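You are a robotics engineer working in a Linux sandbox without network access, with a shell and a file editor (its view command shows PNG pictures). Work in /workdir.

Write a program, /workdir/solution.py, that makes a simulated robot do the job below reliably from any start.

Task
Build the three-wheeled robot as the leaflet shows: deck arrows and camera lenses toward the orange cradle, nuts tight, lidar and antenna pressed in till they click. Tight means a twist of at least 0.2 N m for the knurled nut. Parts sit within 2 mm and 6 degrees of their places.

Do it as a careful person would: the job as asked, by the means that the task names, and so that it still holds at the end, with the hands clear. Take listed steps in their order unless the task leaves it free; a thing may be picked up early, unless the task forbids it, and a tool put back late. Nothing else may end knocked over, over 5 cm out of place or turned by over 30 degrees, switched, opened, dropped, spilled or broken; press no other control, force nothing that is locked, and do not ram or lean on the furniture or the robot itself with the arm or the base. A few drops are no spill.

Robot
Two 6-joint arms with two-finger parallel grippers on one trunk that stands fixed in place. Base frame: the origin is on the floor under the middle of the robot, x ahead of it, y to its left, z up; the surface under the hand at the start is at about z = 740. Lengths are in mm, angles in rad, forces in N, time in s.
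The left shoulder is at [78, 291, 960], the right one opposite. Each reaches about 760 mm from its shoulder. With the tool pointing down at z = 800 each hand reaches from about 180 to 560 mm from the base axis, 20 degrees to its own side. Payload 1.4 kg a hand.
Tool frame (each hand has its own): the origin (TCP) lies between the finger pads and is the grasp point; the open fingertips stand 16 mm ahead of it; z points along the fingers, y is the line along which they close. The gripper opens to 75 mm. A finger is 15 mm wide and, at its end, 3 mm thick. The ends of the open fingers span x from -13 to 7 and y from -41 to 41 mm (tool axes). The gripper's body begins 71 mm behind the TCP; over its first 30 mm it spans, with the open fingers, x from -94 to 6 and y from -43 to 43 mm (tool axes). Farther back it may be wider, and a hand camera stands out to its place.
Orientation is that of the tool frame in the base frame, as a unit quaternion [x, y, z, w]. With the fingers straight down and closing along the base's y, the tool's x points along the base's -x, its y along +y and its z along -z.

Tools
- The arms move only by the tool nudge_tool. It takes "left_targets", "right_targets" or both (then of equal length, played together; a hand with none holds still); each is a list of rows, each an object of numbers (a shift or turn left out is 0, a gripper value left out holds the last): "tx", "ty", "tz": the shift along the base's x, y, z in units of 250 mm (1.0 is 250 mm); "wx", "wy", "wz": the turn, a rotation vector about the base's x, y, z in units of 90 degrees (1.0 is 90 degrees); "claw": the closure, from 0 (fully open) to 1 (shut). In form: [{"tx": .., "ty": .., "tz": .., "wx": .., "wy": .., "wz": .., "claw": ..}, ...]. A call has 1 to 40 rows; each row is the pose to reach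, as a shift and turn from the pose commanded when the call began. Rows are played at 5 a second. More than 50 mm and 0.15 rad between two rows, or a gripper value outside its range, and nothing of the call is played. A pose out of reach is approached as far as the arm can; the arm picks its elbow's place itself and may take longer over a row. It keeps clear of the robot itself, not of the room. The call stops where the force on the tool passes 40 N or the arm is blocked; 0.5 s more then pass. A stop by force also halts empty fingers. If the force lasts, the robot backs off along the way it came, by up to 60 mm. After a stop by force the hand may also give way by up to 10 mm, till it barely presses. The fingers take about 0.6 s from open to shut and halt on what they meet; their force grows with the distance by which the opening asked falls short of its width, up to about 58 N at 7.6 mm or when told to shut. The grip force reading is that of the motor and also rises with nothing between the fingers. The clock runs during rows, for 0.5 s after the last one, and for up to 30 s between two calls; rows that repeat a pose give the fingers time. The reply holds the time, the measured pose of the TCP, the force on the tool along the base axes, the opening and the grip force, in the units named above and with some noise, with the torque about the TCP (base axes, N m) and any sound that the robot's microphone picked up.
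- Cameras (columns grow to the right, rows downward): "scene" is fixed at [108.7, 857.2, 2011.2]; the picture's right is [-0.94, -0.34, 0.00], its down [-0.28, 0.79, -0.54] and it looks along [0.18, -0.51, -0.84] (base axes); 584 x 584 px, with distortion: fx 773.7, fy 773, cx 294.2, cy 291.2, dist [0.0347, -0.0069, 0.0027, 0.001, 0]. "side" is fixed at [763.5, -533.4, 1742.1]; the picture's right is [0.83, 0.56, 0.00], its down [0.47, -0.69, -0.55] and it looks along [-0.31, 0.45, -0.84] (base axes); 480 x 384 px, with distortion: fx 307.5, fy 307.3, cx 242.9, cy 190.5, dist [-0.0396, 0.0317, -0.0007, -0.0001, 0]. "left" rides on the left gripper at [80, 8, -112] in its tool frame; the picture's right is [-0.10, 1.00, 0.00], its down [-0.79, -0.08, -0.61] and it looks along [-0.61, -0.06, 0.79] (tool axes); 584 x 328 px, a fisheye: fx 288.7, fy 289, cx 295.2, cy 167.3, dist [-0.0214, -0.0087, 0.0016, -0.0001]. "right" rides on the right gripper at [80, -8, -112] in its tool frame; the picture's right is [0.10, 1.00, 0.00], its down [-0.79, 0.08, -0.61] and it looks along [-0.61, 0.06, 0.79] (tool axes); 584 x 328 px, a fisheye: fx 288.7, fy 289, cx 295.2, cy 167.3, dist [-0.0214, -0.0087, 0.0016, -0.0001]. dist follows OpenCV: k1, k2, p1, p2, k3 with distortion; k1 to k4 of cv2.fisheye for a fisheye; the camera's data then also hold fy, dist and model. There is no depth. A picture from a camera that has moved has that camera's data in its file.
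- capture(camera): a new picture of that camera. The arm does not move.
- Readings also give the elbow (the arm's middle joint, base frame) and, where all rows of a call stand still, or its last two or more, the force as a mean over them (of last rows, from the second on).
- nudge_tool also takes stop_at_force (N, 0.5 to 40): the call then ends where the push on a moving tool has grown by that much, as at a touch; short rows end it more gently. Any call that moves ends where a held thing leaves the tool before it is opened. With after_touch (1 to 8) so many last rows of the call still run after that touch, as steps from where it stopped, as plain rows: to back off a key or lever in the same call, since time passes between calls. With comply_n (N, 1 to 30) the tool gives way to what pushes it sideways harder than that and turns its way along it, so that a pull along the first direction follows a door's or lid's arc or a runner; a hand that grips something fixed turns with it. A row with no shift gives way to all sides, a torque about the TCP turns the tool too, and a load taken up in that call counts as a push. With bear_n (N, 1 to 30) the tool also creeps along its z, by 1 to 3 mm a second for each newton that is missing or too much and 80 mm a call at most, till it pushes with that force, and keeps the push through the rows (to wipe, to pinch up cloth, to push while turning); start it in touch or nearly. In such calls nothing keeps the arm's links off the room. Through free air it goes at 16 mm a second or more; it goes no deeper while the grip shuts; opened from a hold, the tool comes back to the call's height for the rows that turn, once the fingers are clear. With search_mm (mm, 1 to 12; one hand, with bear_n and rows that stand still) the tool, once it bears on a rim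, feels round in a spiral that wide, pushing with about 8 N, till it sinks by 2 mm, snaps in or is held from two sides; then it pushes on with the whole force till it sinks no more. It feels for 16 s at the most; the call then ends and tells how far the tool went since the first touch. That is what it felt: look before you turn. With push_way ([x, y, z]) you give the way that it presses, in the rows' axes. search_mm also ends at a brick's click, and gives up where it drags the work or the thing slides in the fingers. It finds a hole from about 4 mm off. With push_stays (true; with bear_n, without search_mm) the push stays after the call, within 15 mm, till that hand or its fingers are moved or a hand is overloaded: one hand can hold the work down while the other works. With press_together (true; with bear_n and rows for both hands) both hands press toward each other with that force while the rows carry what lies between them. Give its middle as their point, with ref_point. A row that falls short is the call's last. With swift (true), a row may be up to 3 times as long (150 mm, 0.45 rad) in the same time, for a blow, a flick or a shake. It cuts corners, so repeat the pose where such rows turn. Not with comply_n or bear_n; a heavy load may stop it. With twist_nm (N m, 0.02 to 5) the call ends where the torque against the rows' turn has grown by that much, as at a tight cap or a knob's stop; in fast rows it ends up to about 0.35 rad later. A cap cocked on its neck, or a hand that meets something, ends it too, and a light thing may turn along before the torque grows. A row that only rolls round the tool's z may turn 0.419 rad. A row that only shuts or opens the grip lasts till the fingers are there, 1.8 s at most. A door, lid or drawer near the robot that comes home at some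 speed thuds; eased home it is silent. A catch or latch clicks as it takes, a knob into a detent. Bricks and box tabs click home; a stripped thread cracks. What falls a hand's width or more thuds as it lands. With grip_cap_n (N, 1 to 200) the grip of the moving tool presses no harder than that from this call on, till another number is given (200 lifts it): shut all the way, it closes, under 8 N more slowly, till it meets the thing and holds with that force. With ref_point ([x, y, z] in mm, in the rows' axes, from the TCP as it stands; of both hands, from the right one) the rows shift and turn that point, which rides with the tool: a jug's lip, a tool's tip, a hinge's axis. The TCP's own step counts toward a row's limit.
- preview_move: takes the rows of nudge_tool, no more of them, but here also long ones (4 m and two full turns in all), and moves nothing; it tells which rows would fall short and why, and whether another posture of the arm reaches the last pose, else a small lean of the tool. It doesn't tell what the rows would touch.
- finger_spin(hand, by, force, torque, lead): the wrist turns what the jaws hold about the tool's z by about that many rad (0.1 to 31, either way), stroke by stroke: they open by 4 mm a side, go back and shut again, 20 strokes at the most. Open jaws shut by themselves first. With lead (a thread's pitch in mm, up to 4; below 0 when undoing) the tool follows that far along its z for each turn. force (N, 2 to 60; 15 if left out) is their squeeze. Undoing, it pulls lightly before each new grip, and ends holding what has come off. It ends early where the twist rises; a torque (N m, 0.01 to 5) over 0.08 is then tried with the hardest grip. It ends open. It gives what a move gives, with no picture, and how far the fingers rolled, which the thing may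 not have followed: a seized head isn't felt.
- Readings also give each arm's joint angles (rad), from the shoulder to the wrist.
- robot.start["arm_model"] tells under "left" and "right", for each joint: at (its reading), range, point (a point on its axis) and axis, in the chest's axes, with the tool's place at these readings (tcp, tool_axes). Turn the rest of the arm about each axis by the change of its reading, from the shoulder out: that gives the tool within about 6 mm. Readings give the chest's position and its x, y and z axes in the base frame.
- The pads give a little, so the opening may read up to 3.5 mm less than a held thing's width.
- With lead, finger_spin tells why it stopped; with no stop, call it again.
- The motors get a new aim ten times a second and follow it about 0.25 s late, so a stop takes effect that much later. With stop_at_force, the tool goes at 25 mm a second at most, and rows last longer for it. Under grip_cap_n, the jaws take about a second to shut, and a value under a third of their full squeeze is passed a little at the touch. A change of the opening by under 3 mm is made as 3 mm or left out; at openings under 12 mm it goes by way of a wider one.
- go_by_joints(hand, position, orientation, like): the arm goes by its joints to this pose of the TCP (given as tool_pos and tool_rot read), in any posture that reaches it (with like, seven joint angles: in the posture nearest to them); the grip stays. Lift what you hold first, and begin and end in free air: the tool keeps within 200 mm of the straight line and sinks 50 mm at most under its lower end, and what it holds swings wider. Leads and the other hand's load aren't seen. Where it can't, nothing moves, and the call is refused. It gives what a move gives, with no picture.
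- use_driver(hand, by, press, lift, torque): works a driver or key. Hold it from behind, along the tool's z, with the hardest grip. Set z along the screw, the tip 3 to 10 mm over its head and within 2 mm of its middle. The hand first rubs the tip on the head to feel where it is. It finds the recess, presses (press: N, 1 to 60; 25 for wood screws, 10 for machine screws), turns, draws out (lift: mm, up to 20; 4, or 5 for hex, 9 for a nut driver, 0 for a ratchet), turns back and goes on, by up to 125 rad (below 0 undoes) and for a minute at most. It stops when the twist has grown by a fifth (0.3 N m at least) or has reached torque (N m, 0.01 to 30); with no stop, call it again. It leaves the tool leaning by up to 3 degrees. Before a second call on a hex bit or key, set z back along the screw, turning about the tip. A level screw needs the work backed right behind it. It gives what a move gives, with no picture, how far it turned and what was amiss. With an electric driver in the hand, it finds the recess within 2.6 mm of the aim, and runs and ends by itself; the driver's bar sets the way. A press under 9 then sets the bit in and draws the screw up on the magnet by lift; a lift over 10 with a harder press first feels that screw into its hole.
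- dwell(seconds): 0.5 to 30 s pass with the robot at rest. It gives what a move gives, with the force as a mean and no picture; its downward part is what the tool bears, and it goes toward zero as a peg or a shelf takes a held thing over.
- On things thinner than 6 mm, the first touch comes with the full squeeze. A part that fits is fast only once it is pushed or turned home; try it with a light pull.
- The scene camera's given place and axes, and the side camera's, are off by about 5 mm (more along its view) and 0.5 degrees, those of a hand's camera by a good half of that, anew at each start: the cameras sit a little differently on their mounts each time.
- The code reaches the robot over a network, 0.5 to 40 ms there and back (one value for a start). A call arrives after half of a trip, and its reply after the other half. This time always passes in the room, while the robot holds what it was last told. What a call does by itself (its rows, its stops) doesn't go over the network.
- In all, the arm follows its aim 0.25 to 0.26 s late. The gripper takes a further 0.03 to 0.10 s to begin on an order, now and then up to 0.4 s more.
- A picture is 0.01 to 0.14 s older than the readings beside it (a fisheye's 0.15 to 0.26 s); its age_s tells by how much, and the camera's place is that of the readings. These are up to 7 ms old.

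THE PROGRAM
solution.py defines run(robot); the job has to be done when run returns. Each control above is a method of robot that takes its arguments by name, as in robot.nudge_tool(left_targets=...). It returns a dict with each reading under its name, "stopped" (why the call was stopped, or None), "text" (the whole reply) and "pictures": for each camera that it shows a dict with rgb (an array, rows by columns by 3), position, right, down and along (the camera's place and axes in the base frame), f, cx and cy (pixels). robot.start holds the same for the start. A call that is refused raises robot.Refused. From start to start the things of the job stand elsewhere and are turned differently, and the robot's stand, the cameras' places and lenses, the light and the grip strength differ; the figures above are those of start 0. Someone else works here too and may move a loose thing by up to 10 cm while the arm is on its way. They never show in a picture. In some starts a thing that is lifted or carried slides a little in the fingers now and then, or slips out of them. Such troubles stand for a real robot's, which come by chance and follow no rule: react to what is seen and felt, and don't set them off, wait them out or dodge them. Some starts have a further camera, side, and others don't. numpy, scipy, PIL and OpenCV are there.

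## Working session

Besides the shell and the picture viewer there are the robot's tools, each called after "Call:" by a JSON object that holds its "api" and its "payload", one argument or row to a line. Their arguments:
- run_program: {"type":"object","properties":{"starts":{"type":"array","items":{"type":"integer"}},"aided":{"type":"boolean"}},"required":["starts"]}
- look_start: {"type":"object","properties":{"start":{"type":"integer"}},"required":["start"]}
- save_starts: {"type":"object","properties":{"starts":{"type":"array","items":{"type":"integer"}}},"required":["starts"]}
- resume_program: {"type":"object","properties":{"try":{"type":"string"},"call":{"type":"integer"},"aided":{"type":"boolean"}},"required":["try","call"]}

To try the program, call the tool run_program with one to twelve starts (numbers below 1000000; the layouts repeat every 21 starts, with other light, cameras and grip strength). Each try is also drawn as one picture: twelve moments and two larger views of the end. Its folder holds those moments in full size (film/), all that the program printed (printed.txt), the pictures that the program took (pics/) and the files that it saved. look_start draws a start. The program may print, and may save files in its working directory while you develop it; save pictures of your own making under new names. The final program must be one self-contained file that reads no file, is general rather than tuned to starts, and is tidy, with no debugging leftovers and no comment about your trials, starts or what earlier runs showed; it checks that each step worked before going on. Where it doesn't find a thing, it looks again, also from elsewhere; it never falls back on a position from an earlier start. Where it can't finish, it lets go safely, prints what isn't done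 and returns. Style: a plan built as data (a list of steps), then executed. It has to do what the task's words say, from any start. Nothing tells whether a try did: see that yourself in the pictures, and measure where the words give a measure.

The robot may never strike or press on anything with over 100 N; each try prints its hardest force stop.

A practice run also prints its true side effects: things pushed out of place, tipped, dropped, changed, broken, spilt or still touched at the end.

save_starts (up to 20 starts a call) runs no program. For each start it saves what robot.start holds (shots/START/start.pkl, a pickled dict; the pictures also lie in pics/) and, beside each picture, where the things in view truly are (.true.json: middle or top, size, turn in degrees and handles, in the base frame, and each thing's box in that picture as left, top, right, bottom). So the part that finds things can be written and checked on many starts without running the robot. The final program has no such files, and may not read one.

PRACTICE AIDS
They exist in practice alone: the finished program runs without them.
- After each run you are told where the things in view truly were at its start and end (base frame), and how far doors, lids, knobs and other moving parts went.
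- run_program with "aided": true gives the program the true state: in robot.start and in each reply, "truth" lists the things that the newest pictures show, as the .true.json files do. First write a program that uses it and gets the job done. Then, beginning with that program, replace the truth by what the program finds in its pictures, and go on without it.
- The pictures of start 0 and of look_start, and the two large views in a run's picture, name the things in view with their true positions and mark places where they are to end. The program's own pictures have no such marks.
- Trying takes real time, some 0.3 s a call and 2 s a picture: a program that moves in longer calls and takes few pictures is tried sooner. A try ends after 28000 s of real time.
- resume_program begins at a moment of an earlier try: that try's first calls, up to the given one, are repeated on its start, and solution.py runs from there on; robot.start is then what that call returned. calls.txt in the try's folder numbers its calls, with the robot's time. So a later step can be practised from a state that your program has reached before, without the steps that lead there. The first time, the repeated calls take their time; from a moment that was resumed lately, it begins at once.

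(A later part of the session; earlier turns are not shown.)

```bash
cd /workdir && cat src/j_hands.py src/k_plan.py
```

```text
# ---------------------------------------------------------------- handling

WEIGHTS = {"drive": 1.4, "battery": 1.2, "lower": 0.9, "upper": 0.8, "lidar": 0.8,
           "computer": 0.5, "stereo": 0.5, "nut": 0.4}
# How far a part may have slid in the fingers: hardly, a little, much.
SLIDES = spread(0.5, 0.1, 0.5, 0.3, 1.2, 0.3), spread(2.5, 0.3, 2.5, 1.5, 5, 1.5), spread(7, 1, 7, 3, 18, 3)


class Hands:
    """Picks parts up, sets them down and draws them nearer."""

    def __init__(self, eyes):
        self.eyes, self.rig, self.sight, self.planner = eyes, eyes.rig, eyes.sight, Planner(eyes.rig)

    def tool_for(self, body, frame):
        """The pose of the tool that puts the part that it holds at this frame."""
        return frame @ inverse(self.sight.belief.values[body])

    def spare(self, arm, body, tool, width, most):
        """The opening that leaves the fingers as much room beside the part as beside all else."""
        openings = np.minimum(width + 2 * np.arange(3.5, most + 0.1, 0.5), OPEN)
        postures = arm.joints_for(np.array([backed(tool, height) for height in (0, 12, 25)]))
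        space = Space(arm, skip=[body])
        room = [min(space.gaps(arm.balls(postures, opening, loaded=False), floor=1).min() + 1.5, (opening - width) / 2)
                for opening in openings]
        return openings[np.argmax(room)]

    def overlap(self, body, tool):
        """How far the fingertips reach down beside the part."""
        skin = carry(self.sight.where(body), body.shape.skin)
        tips = carry(tool, [(-5, 0, 15), (7, 0, 15)])
        return skin[norm((skin - tips[0])[:, :2], axis=1) < 30, 2].max(initial=0) - tips[:, 2].min()

    def reach(self, arm, body, grasp, width):
        """Brings the open fingers down beside the part; tells whether it stayed where it was meanwhile."""
        def goal():
            return self.sight.where(body) @ grasp

        opening = self.spare(arm, body, goal(), width, 8)
        travel(arm, arm.joints_for(backed(goal(), HOVER)), opening)
        if not self.eyes.check(self.eyes.shoot(arm.hand), body):
            return False
        spare = (opening - width) / 2
        weights = per(2, min(2, spare / 3), 3, 0.04, 0.06, 0.04) @ twist_axes(goal()).T
        above = np.clip(self.overlap(body, goal()) + 6, 10, HOVER - 8)
        arm.follow(arm.line(backed(goal(), above)), pace=20)
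        if not self.eyes.check(self.eyes.shoot(arm.hand), body):
            return False
        arm.settle(backed(goal(), above), weights, 4)
        arm.follow(arm.line(goal(), 5), pace=10, touching=True)
        note("pick miss", twist_between(arm.tool, goal()) @ twist_axes(goal()) * np.repeat([1, 57.3], 3), "above", above, "opening", opening)  #dbg
        arm.settle(goal(), per(2.5, 2.5, 2.2, 0.05, 0.07, 0.05) @ twist_axes(goal()).T, 3, touching=True)
        if norm(twist_between(arm.tool, goal())[:3]) > 5.5:
            raise Trouble(f"the fingers do not get down beside the {body.name}")
        return True

    def pick(self, body, move):
        """Grips the part; tells whether it stayed where it was till then."""
        arm = move.arm
        if not self.reach(arm, body, move.grasp, move.width):
            return False
        arm.relax()
        arm.grip(0)
        note("gripped", arm.opening, move.width, self.rig.reply[arm.hand + "_gripper_force"])  #dbg
        if not max(SHUT, move.width - 4.5) < arm.opening < move.width + 3.5:
            raise Trouble(f"the fingers do not hold the {body.name} as meant")
        self.sight.attach(body, arm.hand, move.grasp)
        arm.friction.weigh(WEIGHTS.get(body.kind, 0.2))
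        return True

    def see(self, arm, cameras):
        """Measures the part that the hand holds with these cameras; it has slid only if that fits clearly better."""
        if arm.opening < SHUT:
            raise Trouble(f"the {arm.load.name} has slipped out of the fingers")
        sight, body, pictures, trials = self.sight, arm.load, [self.eyes.shoot(camera) for camera in cameras], []
        prior = sight.belief
        for doubt, order in itertools.product(SLIDES, itertools.permutations(pictures)):
            sight.belief = prior.copy()
            sight.loosen_grip(body, doubt)
            shares = [sight.fit(picture, body, 0.42) for picture in order]
            slid = norm(carry(sight.belief.values[body] - prior.values[body], body.shape.corners), axis=1).mean()
            found = np.mean([max(share, 0.3) ** 3 for share in shares if share is not None] or [1]) ** (1 / 3)
            trials.append((found - min(slid / 60, 0.25), sight.belief))
            note("  see", shares, slid, trials[-1][0])  #dbg
            if trials[-1][0] > 0.78 + 0.08 * (len(cameras) == 1):
                break
        sight.belief = max(trials, key=lambda trial: trial[0])[1]

    def let_go(self, arm, rise, cov):
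        body = arm.load
        opening = self.spare(arm, body, arm.tool, arm.opening, 5)
        arm.relax()
        self.sight.release(body, cov)
        arm.friction.weigh(0)
        arm.grip(opening)
        arm.rise(max(rise, self.overlap(body, arm.tool) + 8))

    def set_down(self, arm, frame):
        """Puts the part on the bench and sees where it stays; a drive unit may roll a little, a tilted part falls."""
        body = arm.load
        travel(arm, arm.joints_for(shift(z=HOVER) @ self.tool_for(body, frame)))
        self.see(arm, [arm.hand])
        arm.follow(arm.line(shift(z=6) @ self.tool_for(body, frame)), pace=20)
        arm.follow(arm.line(shift(z=-4) @ self.tool_for(body, frame), 4), pace=5, touching=True)
        note("set down", twist_between(self.sight.where(body), frame) * np.repeat([1, 57.3], 3))  #dbg
        rolling = np.r_[23 * np.cross(frame[:3, 0], UP), frame[:3, 0]] * radians(14) * (body.kind == "drive")
        self.let_go(arm, HOVER, spread(2, 2, 2, 3, 3, 3) + np.outer(rolling, rolling))
        if abs(frame[2, :3]).max() > 0.95:
            self.eyes.check(self.eyes.shoot(arm.hand), body)
        else:
            self.eyes.keep(0)
            self.eyes.relocate([body])

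    def pinch(self, body, arm, grasp, width, way):
        """Draws the part along this way by its nearest end."""
        if self.reach(arm, body, grasp, width):
            opening = arm.opening
            arm.relax()
            arm.grip(0)
            note("pinched", arm.opening, width)  #dbg
            if arm.opening > SHUT:
                arm.follow(arm.line(pose(at=way + 2 * UP) @ arm.tool), pace=15, touching=True)
                self.sight.nudge([body], way, np.zeros((6, 6)))
                arm.relax()
            arm.grip(opening)
            arm.rise(HOVER)

    def paw(self, body, arm, rest, way):
        """Draws the part along this way under the light push of one finger."""
        travel(arm, arm.joints_for(shift(z=HOVER) @ self.sight.where(body) @ rest), PAW_OPENING)
        if self.eyes.check(self.eyes.shoot(arm.hand), body):
            tool, force = self.sight.where(body) @ rest, 1 + 3.5 * WEIGHTS.get(body.kind, 0.2)
            arm.follow(arm.line(shift(z=12) @ tool), pace=15)
            arm.settle(shift(z=10) @ tool, per(2.5, 2.5, 4, 0.1, 0.1, 0.1), 3)
            for goal in (tool, pose(at=way) @ tool):
                arm.follow(arm.line(shift(z=-3) @ goal, 6), pace=8, touching=True, push=force * arm.give(goal[:3, 3]))
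                note("paw at", twist_between(goal, arm.tool)[:3], self.rig.reply[arm.hand + "_force"])  #dbg
            self.sight.nudge([body], way, np.zeros((6, 6)))
            arm.follow(arm.line(shift(z=HOVER) @ arm.tool), pace=15)

    def drag(self, body, whim):
        """Draws a part that no grasp reaches nearer over the bench, and finds it again."""
        if haul := self.planner.haul(body, whim):
            self.pinch(body, *haul)
        elif haul := self.planner.paw(body, whim):
            self.paw(body, *haul)
        if body in self.sight.bodies:
            self.eyes.keep(0)
            self.eyes.relocate([body])
        if not haul:
            raise Trouble(f"no hand gets hold of the {body.name}")


# ---------------------------------------------------------------- seating

LEAD = 1 / (2 * np.pi)  # How far a nut goes down for each radian.
TIGHT = 0.29  # The twist aimed at, N m, with a margin for the joints' friction.
BIT = radians(18)  # The shortest stroke on a nut.
FORCES = (5, 11, 17, 23, 28, 32, 35)
SNUG, LOOSE = spread(0.8, 0.8, 0.6, 1.2, 1.2, 1.5), spread(1.5, 1.5, 4, 3, 3, 3)


def outline(half_x, half_y, z=0):
    return np.array([(x, y, z) for x in (-half_x, half_x) for y in (-half_y, half_y)])


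def circle(radius, z=0, turns=ROUND):
    return carry(turns, [(-radius, 0, z)])[:, 0]


# The points with which a part meets its seat, and how much lower than the last the first of them is held on the way in.
# A part that goes over a stud leans the other way.
FEET = {"drive": (outline(13.5, 17.5, -14.5), 3.6), "battery": (outline(17.6, 35.5), 3.6),
        "computer": (outline(16.5, 27.6), 3.2), "stereo": (outline(11.5, 32.5), 3.2),
        "lidar": (circle(9), 1.2), "antenna": (circle(3.2, -8), 0.5),
        "short": (circle(3, -15), -0.5), "long": (circle(3, -25), -0.5), "nut": (circle(3), -0.4),
        **{kind: (circle(STUD_OUT, 0, THIRDS), 2.0) for kind in DECKS}}


@dataclass
class Step:
    """One part and its seat, which is a frame on the base part.

    entry: how far above its seat the part begins to engage. drops: the heights at which it may be let go.
    finish: rest, centre, press, push or screw. catch: how deep it has to sink to count as started.
    """
    kind: str
    base: str
    frame: np.ndarray
    entry: float
    drops: tuple = (0,)
    finish: str = "rest"
    catch: float = 3.8

    @property
    def clicks(self):
        return self.finish in ("press", "push")

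    def right(self, miss):
        """Whether a part this far from its seat counts as sitting in it. A click tells more of its height than a look."""
        return norm(miss[:2]) < 1.7 and -miss[2] < (3 if self.clicks else 1.7) and norm(miss[3:]) < radians(4.5)


class Fitter(Hands):
    """Gets the part that a hand holds into its seat, and checks that it sits there."""

    def seat_frame(self, step):
        return self.sight.where(self.eyes.parts(step.base)[0]) @ step.frame

    def wheel_way(self, step):
        """The way to a drive unit's wheel, which hangs lower than its foot and has to pass outside the cradle."""
        return self.seat_frame(step)[:3, 0] * (step.kind == "drive")

    def seat_frames(self, step):
        """All frames at which the part may be let go, and their costs for each arm, which feels its way outward."""
        seat, turns, drops = self.seat_frame(step), KINDS[step.kind].turns, np.array(step.drops)
        outs = np.array([[arm.outward(seat[:3, 3])] for arm in self.rig.arms.values()])
        against = 40 * np.maximum(outs @ self.wheel_way(step) - 0.55, 0)
        return (shift(z=drops)[:, None] @ seat @ turns).reshape(-1, 4, 4), np.repeat(drops / 24, len(turns)) + against

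    def miss(self, body, step):
        """The twist from the part to its seat, turns that don't matter aside."""
        frame, seat, turns = self.sight.where(body), self.seat_frame(step), KINDS[step.kind].turns
        if len(turns) < len(ROUND):
            return min((twist_between(frame, goal) for goal in seat @ turns), key=lambda twist: norm(twist[3:]))
        axis = frame[:3, 2] * (np.sign(frame[2, 2]) if len(turns) > len(ROUND) else 1)
        lean = np.cross(axis, seat[:3, 2])
        return np.r_[seat[:3, 3] - frame[:3, 3], unit(lean) * np.arctan2(norm(lean), axis @ seat[:3, 2])]

    def aligned(self, body, step, height, twist=np.zeros(6)):
        """The tool's pose that holds the part square over its seat, this far up, but for a twist about its foot."""
        frame = self.sight.where(body)
        seat = shift(z=height) @ twisted(frame, self.miss(body, step))
        return self.tool_for(body, twisted(seat, twist_at(frame[:3, 3] - self.foot(body, step)) @ twist))

    def foot(self, body, step):
        return self.sight.where(body)[:3, 3] + UP * FEET[step.kind][0][0, 2]

    def height(self, body, step):
        return -self.miss(body, step)[2]

    def engaged(self, body, step, aside=4, depth=2):
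        """Whether the part is at least this deep in its seat or on its stud."""
        miss = self.miss(body, step)
        return norm(miss[:2]) < aside and -4 < -miss[2] < step.entry - depth and norm(miss[3:]) < radians(10)

    def lean(self, step, way):
        """The turn that dips the part's leading corner, so that it finds the seat first and stops at its far wall."""
        feet, dip = FEET[step.kind]
        feet = (feet * (1, 1, 0)) @ self.seat_frame(step)[:3, :3].T
        slope = np.linalg.pinv(feet)[:, (feet @ way).argmax()]
        return np.cross(UP, slope) * dip / np.ptp(feet @ slope)

    def watch(self, arm, step, way):
        """Brings the other hand to where it sees the seat from another side; gives the cameras to look with."""
        other = self.rig.other(arm)
        target = carry(self.seat_frame(step), (0, 0, step.entry + SHAPES[step.kind].corners[:, 2].min()))
        view = self.sight.where(self.eyes.album[-1])[:3, 2] * (1, 1, 0)
        space = Space.beside(other, way)
        for near, far in ((190, 330), (280, 440)):
            with suppress(Trouble):
                other.follow(Space.beside(other).route(space.viewpoint(target, near, far, 32, unlike=[unit(view)])))
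                return arm.hand, other.hand
        return (arm.hand,)

    def approach(self, arm, step, cameras):
        """Brings the part just over its seat and a little short of it, moving outward last."""
        body, out = arm.load, arm.outward(self.seat_frame(step)[:3, 3])
        wheel = self.wheel_way(step)
        lean, level = self.lean(step, out - 3 * wheel), step.entry + abs(FEET[step.kind][1]) / 2 + 3

        def leaning(height, ahead):
            """The tool's pose at this height and this far out, with as much of the lean as the arm reaches."""
            for share in (1, 0.6, 0.3, 0):
                farthest = self.aligned(body, step, level, np.r_[3 * out, share * lean])
                if np.isfinite(arm.strain(arm.joints_for(farthest))):
                    break
            offset = ahead * out + wheel * max(2 - ahead * out @ wheel, 0)
            return self.aligned(body, step, height, np.r_[offset, share * lean])

        for _ in range(3):
            arm.follow(arm.line(leaning(level + 5, -6)), pace=10)
            note("hover", self.state(arm, step))  #dbg
            if self.height(body, step) > level:
                break
        self.see(arm, cameras)
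        goal = leaning(level, -2.5)
        arm.follow(arm.line(goal), pace=6)
        span = norm(FEET[step.kind][0][0, :2]) * (len(KINDS[step.kind].turns) < len(ROUND))
        weights = per(2, 0.025, 0.45) @ [(*np.cross(UP, out), 0, 0, 0), (0, 0, 0, *out), (0, 0, 0, 0, 0, span)]
        arm.settle(goal, weights @ twist_at(self.foot(body, step) - arm.tool[:3, 3]), 3, usable=(0, 4, 5))
< truncated lines 292-398 >
..., FORCES[1:4], FORCES[2:6]):
            if high:
                self.press(arm, self.foot(body, step), clicks, forces)
                cameras = [arm.hand]
                self.see(arm, cameras)
                high = self.height(body, step) > (0.6 if tight else 1.5)
                note("pressed", self.miss(body, step) * np.repeat([1, 57.3], 3))  #dbg
        return cameras

    def press(self, arm, point, clicks, forces=FORCES):
        """Pushes straight down at this point, harder and harder, till there have been more than so many clicks."""
        park(self.rig.other(arm))
        push = arm.give(point)
        start = arm.reading + arm.friction.lag(arm.joints, np.sign(push) * (abs(push) > 2e-4))
        for force in forces:
            if self.rig.clicks == clicks:
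                arm.send([start + push * force] * 2, pace=20)
                note("press", force, arm.tool[:3, 3], "F", self.rig.reply[arm.hand + "_force"], self.rig.reply[arm.hand + "_ft_torque"], "lag", np.degrees(arm.aim - arm.reading), self.rig.clicks - clicks)  #dbg
        arm.send([start], pace=35)

    def push(self, arm, body, clicks):
        """Presses on the part's top with the tips of the shut fingers."""
        arm.grip(0)
        top = carry(self.sight.where(body), (0, 0, body.shape.corners[:, 2].max()))
        tool = pose(arm.tool[:3, :3], top) @ shift(-1, 0, -15)
        arm.follow(arm.line(shift(z=8) @ tool), pace=15)
        arm.follow(arm.line(shift(z=-4) @ tool, 4), pace=6, touching=True)
        self.press(arm, top, clicks)
        arm.rise(HOVER)

    def screw(self, body, step, whim):
        """Turns the nut down in strokes with a light grip, near the end bit by bit, and tightens it once it bears."""
        stroke = self.planner.stroke(body, self.seat_frame(step), whim)
        arm, span, angle, idle = stroke.arm, stroke.span, stroke.entry, [0.08]
        first = stroke.first  #dbg

        def tools(angles, opening):
            lifts = stroke.lift * (opening == NUT_FREE) * np.clip(np.array(angles) / BIT - 1.2, 0, 1)
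            feet = pose(at=self.sight.where(body)[:3, 3]) @ shift(z=np.maximum(lifts - self.height(body, step), 0))
            return feet @ turn("z", -np.array(angles)) @ stroke.first

        def swing(end, opening):
            """Turns the hand round the nut to this angle; gives the twist that is felt there."""
            nonlocal angle
            angles, angle = np.linspace(angle, end, 40), end
            steps = abs(np.diff([angles / BIT, arm.joints_for(tools(angles, opening))[:, 2] / BEND])).max(0)
            rows = np.r_[0, steps.cumsum() / 0.55]
            angles = np.interp(np.linspace(0, rows[-1], int(rows[-1] + 1.8)), rows, angles)
            arm.swing(arm.joints_for(tools(angles, opening)), opening)
            note("  swing", np.degrees(end), "h", self.height(body, step), "M", self.rig.reply[arm.hand + "_ft_torque"], arm.opening, self.rig.reply[arm.hand + "_gripper_force"], "lag", np.degrees(arm.aim - arm.reading), "off", twist_between(tools(end, opening), arm.tool)[:3] @ (turn("z", -end) @ pose(np.c_[np.cross(first[:3, 1], UP), first[:3, 1], UP]))[:3, :3])  #dbg
            if norm(twist_between(tools(end, opening), arm.tool)[:3]) > 11:
                raise Trouble(f"the fingers catch on something beside the {body.name}")
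            return arm.read("ft_torque")[2]

        def probe(opening):
            """The twist after one short stroke. The soft arm and pads limit it, so that it cannot strip the thread."""
            swing(0, NUT_FREE)
            arm.grip(opening)
            return swing(BIT, opening)

        def tighten():
            """Tells whether the nut withstands the twist asked for, twice running, under a firmer and firmer grip."""
            empty, twists = probe(NUT_FREE), [0]
            for squeeze in (4.5, 6, 8, 8, 8, 8):
                twists.append(probe(NUT_WIDTH - squeeze) - empty)
                note("tighten", twists[-1])  #dbg
                if min(twists[-2:]) > TIGHT or twists[-1] < 0.1:
                    break
            arm.relax()
            arm.grip(NUT_FREE)
            return np.mean(sorted(twists)[-2:]) > TIGHT - 0.04 and twists[-1] > 0.2

        park(self.rig.other(arm))
        note("stroke", arm.hand, np.degrees(span), "lift", stroke.lift, "lean", np.degrees(np.arccos(-first[2, 2])), np.degrees(arm.joints_for(tools([0, span], 0))).round().tolist())  #dbg
        if not self.reach(arm, body, inverse(self.sight.where(body)) @ tools(angle, NUT_FREE), NUT_WIDTH):
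            raise Trouble(f"the {body.name} is not on its stud")
        bears = self.height(body, step) < 0.7
        for count in range(int(8.5 / LEAD / span) + 4):
            if bears and tighten():
                break
            swing(0, NUT_FREE)
            if count % 3 == 2:
                self.eyes.jostle(0.2, 0.4)
                self.sight.fit(self.eyes.shoot(arm.hand), body, 0.4)
                note("height", self.height(body, step))  #dbg
            bears = False
            while angle < span - 0.1 and not bears:
                height = self.height(body, step)
                turned = min(max((height - 0.6) / LEAD, 2 * BIT), span - angle)
                twist = swing(angle + turned, NUT_WIDTH - 2.4)
                self.sight.nudge([body], -0.9 * LEAD * turned * UP, spread(0.01, 0.01, 0.1, 0.01, 0.01, 0.01))
                idle += [twist] * int(height > 1)
                bears = twist > np.median(idle) + 0.1 + 0.06 * (height > 2)
            bears |= self.height(body, step) < -0.9
        else:
            raise Trouble(f"the {body.name} does not get tight")
        arm.rise(HOVER)
        self.eyes.jostle(0.7, 1.5)
        self.verify(body, step, [arm.hand])

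    def verify(self, body, step, cameras, height=0):
        """Checks by eye, if need be from more sides, that the part sits in its seat or this far up on it."""
        sight, eyes = self.sight, self.eyes
        seat = inverse(self.seat_frame(step)) @ shift(z=height) @ twisted(sight.where(body), self.miss(body, step))
        pictures, body.seated = [eyes.shoot(camera) for camera in cameras], False

        def trial(prior, doubt):
            """The belief, the share of edges found and the miss, when the part may be this far from its place."""
            sight.belief = prior.copy()
            sight.tie(body, eyes.parts(step.base)[0], self.seat_frame(step) @ seat, doubt)
            areas = np.array([sight.presence(picture, body)[1] for picture in pictures])
            fits = [(sight.fit(pictures[k], body, 0.3), areas[k] ** 0.5) for k in np.argsort(-areas) if areas[k] > 170]
            shares, weights = np.array([fit for fit in fits if fit[0] is not None] or [(0, 1)]).T
            return sight.belief, np.average(shares, weights=weights), self.miss(body, step) + (0, 0, height, 0, 0, 0)

        for looks in range(3):
            if looks:
                pictures.append(eyes.look_again(carry(self.seat_frame(step), body.shape.middle), pictures, 40))
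            prior = sight.belief
            snug, share, miss = trial(prior, SNUG)
            loose, best, far = trial(prior, (1 + looks) ** 2 * LOOSE)
            note("verify", share, miss * np.repeat([1, 57.3], 3), best, far * np.repeat([1, 57.3], 3))  #dbg
            if share > 0.42 and step.right(miss) and (share > best - 0.08 or step.right(far)):
                sight.belief, body.seated = snug, not height
                return
            sight.belief = prior
        sight.belief = loose
        if best < 0.4:
            eyes.relocate([body])
        raise Trouble(f"the {body.name} does not sit right")


# ---------------------------------------------------------------- whole steps

class Builder(Fitter):
    """Carries out the steps of the plan, and gets over mishaps."""

    def candidates(self, step):
        """The loose parts of the step's kind, the nearest to the seat first."""
        bodies = [body for body in self.eyes.parts(step.kind) if not body.seated]
        if not bodies:
            self.eyes.survey()
            raise Trouble(f"the {KINDS[step.kind].name} was not to be seen")
        return sorted(bodies, key=lambda body: norm((self.sight.where(body) - self.seat_frame(step))[:3, 3]))

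    def advance(self, step, clicks, whim):
        """Makes the next move toward the step's end; tells whether that is reached."""
        self.eyes.keep(0)
        self.eyes.hints = {step.kind: shift(z=np.arange(0, step.entry + 3, 3)) @ self.seat_frame(step)}
        bodies = self.candidates(step)
        for body in bodies:
            if body.doubtful and KINDS[step.kind].tumbles and (step.kind == "drive" or not self.engaged(body, step)):
                self.eyes.inspect(body)
        body, engaged = bodies[0], self.engaged(bodies[0], step)
        if step.kind == "stereo" and not body.faced and abs(self.sight.where(body)[2, 2]) > 0.7:
            self.eyes.face(body)
            return False
        if engaged and step.finish == "screw":
            self.screw(body, step, whim)
            return True
        if engaged and step.right(self.miss(body, step)) and (not step.clicks or self.rig.clicks > clicks):
            self.verify(body, step, [])
            return True
        for body in bodies[:1] if engaged else bodies:
            if move := self.planner.plan(body, *self.seat_frames(step), step.entry + 14, whim):
                break
        else:
            self.drag(body, whim)
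            return False
        note("move", move.arm.hand, move.width, move.final, move.target[:3, 3], np.degrees(move.arm.joints_for(self.sight.where(body) @ move.grasp)), np.degrees(move.arm.joints_for(move.target @ move.grasp)))  #dbg
        arm, cameras, drop = move.arm, [move.arm.hand], (move.target - self.seat_frame(step))[2, 3]
        body.doubtful = True
        if not self.pick(body, move):
            return False
        stuck = whim > 1 and step.entry < HOVER / 3 and not step.clicks
        if stuck or not engaged:
            arm.rise(HOVER, pace=15)
            self.see(arm, [arm.hand])
            if not move.final:
                self.set_down(arm, move.target)
                body.doubtful = False
                return False
            cameras = self.insert(arm, step, move)
        if step.finish != "screw":
            self.lower(arm, step, drop, cameras)
        if step.finish == "centre":
            cameras = self.centre(arm, step, cameras, clicks)
        if step.finish == "press":
            self.press(arm, self.foot(body, step), clicks)
        self.let_go(arm, max(step.entry + 12 - drop, 30), np.zeros((6, 6)))
        if step.finish == "push" and self.rig.clicks == clicks:
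            self.push(arm, body, clicks)
        if step.clicks:
            if self.rig.clicks == clicks:
                raise Trouble(f"the {body.name} does not click")
            cameras = [arm.hand]
        self.verify(body, step, cameras, drop * (step.finish == "screw"))
        if step.finish == "screw":
            self.screw(body, step, whim)
        return True

    def recover(self, step):
        """Leaves both hands empty and in free air, and every part's place known."""
        for arm in sorted(self.rig.arms.values(), key=lambda arm: bool(arm.load)):
            body = arm.load
            arm.reset()
            if body:
                arm.grip(0)
            if body and arm.opening > SHUT and self.engaged(body, step):
                self.let_go(arm, step.entry + 12, spread(1, 1, 3, 2, 2, 2))
            elif body and arm.opening > SHUT:
                if Space(arm).clearance(arm.joints[None])[0] < 20:
                    arm.rise(HOVER, pace=15)
                self.see(arm, [arm.hand])
                self.set_down(arm, self.planner.spot_for(arm))
            elif body:
                self.sight.release(body, spread(3, 3, 3, 5, 5, 5))
                arm.friction.weigh(0)
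                arm.rise(HOVER)
                self.eyes.keep(0)
                self.eyes.relocate([body])
            else:
                if Space(arm).clearance(arm.joints[None])[0] < 12:
                    arm.grip(min(arm.opening + 8, OPEN))
                    arm.rise(HOVER)
                with suppress(Trouble):
                    park(arm)

    def place(self, step):
        """Takes a part of the step's kind to its seat, if need be in several moves and after mishaps."""
        clicks, mishaps, sound = self.rig.clicks, 0, True
        for moves in range(32):
            try:
                if not sound:
                    self.eyes.jostle(1.5, 2)
                    self.recover(step)
                sound = True
                if self.advance(step, clicks, min(mishaps + moves // 7, 3)):
                    return
            except self.rig.troubles as trouble:
                print(f"Trying again: {trouble}.")
                note("TROUBLE", trouble, "" if isinstance(trouble, Trouble) else traceback.format_exc())  #dbg
                mishaps, sound = mishaps + 1, False
                if mishaps > globals().get("MAX_MISHAPS", 99): break  #dbg
        raise Trouble(f"the {KINDS[step.kind].name} could not be fitted")
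# ---------------------------------------------------------------- the job

PLAN = [
    *(Step("drive", "chassis", third @ shift(78, 0, 45), 11.4) for third in THIRDS),
    *(Step("short", "chassis", third @ shift(-STUD_OUT, 0, 45), 101, (0, 12, 24, 36)) for third in THIRDS),
    Step("lower", "chassis", shift(z=60), 71, (0, 10, 20)),
    Step("computer", "lower", shift(52.1, 0, 4), 7, finish="centre"),
    Step("battery", "lower", shift(-8.1, 0, 4), 12, finish="centre"),
    *(Step("long", "chassis", third @ shift(-STUD_OUT, 0, 89), 67, (0, 12, 24, 36)) for third in THIRDS),
    Step("upper", "chassis", shift(z=114), 17),
    *(Step("nut", "chassis", third @ shift(-STUD_OUT, 0, 118), 13, (6.7,), "screw") for third in THIRDS),
    Step("antenna", "upper", shift(-30.2, 52, 12.6), 8, (2,), "press", 3),
    Step("lidar", "upper", shift(z=8.7), 8.3, (2,), "push", 3),
    Step("stereo", "upper", shift(57.9, 0, 4), 7, finish="centre"),
]


def run(robot):
    builder, todo = Builder(Eyes(Rig(robot))), list(PLAN)
    try:
        builder.eyes.calibrate()
        builder.eyes.survey()
        checkpoint(builder.eyes, "surveyed")  #dbg
        while todo:
            note("=== STEP", len(PLAN) - len(todo), todo[0].kind)  #dbg
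            builder.place(todo[0])
            todo.pop(0)
            checkpoint(builder.eyes)  #dbg
    except builder.rig.troubles as trouble:
        print(f"Giving up: {trouble}.")
        note(traceback.format_exc())  #dbg
        with suppress(*builder.rig.troubles):
            builder.recover(todo[0])
    for arm in builder.rig.arms.values():
        with suppress(*builder.rig.troubles):
            park(arm)
    print("Not fitted: " + ", ".join(KINDS[step.kind].name for step in todo) if todo else "The robot is built.")
```

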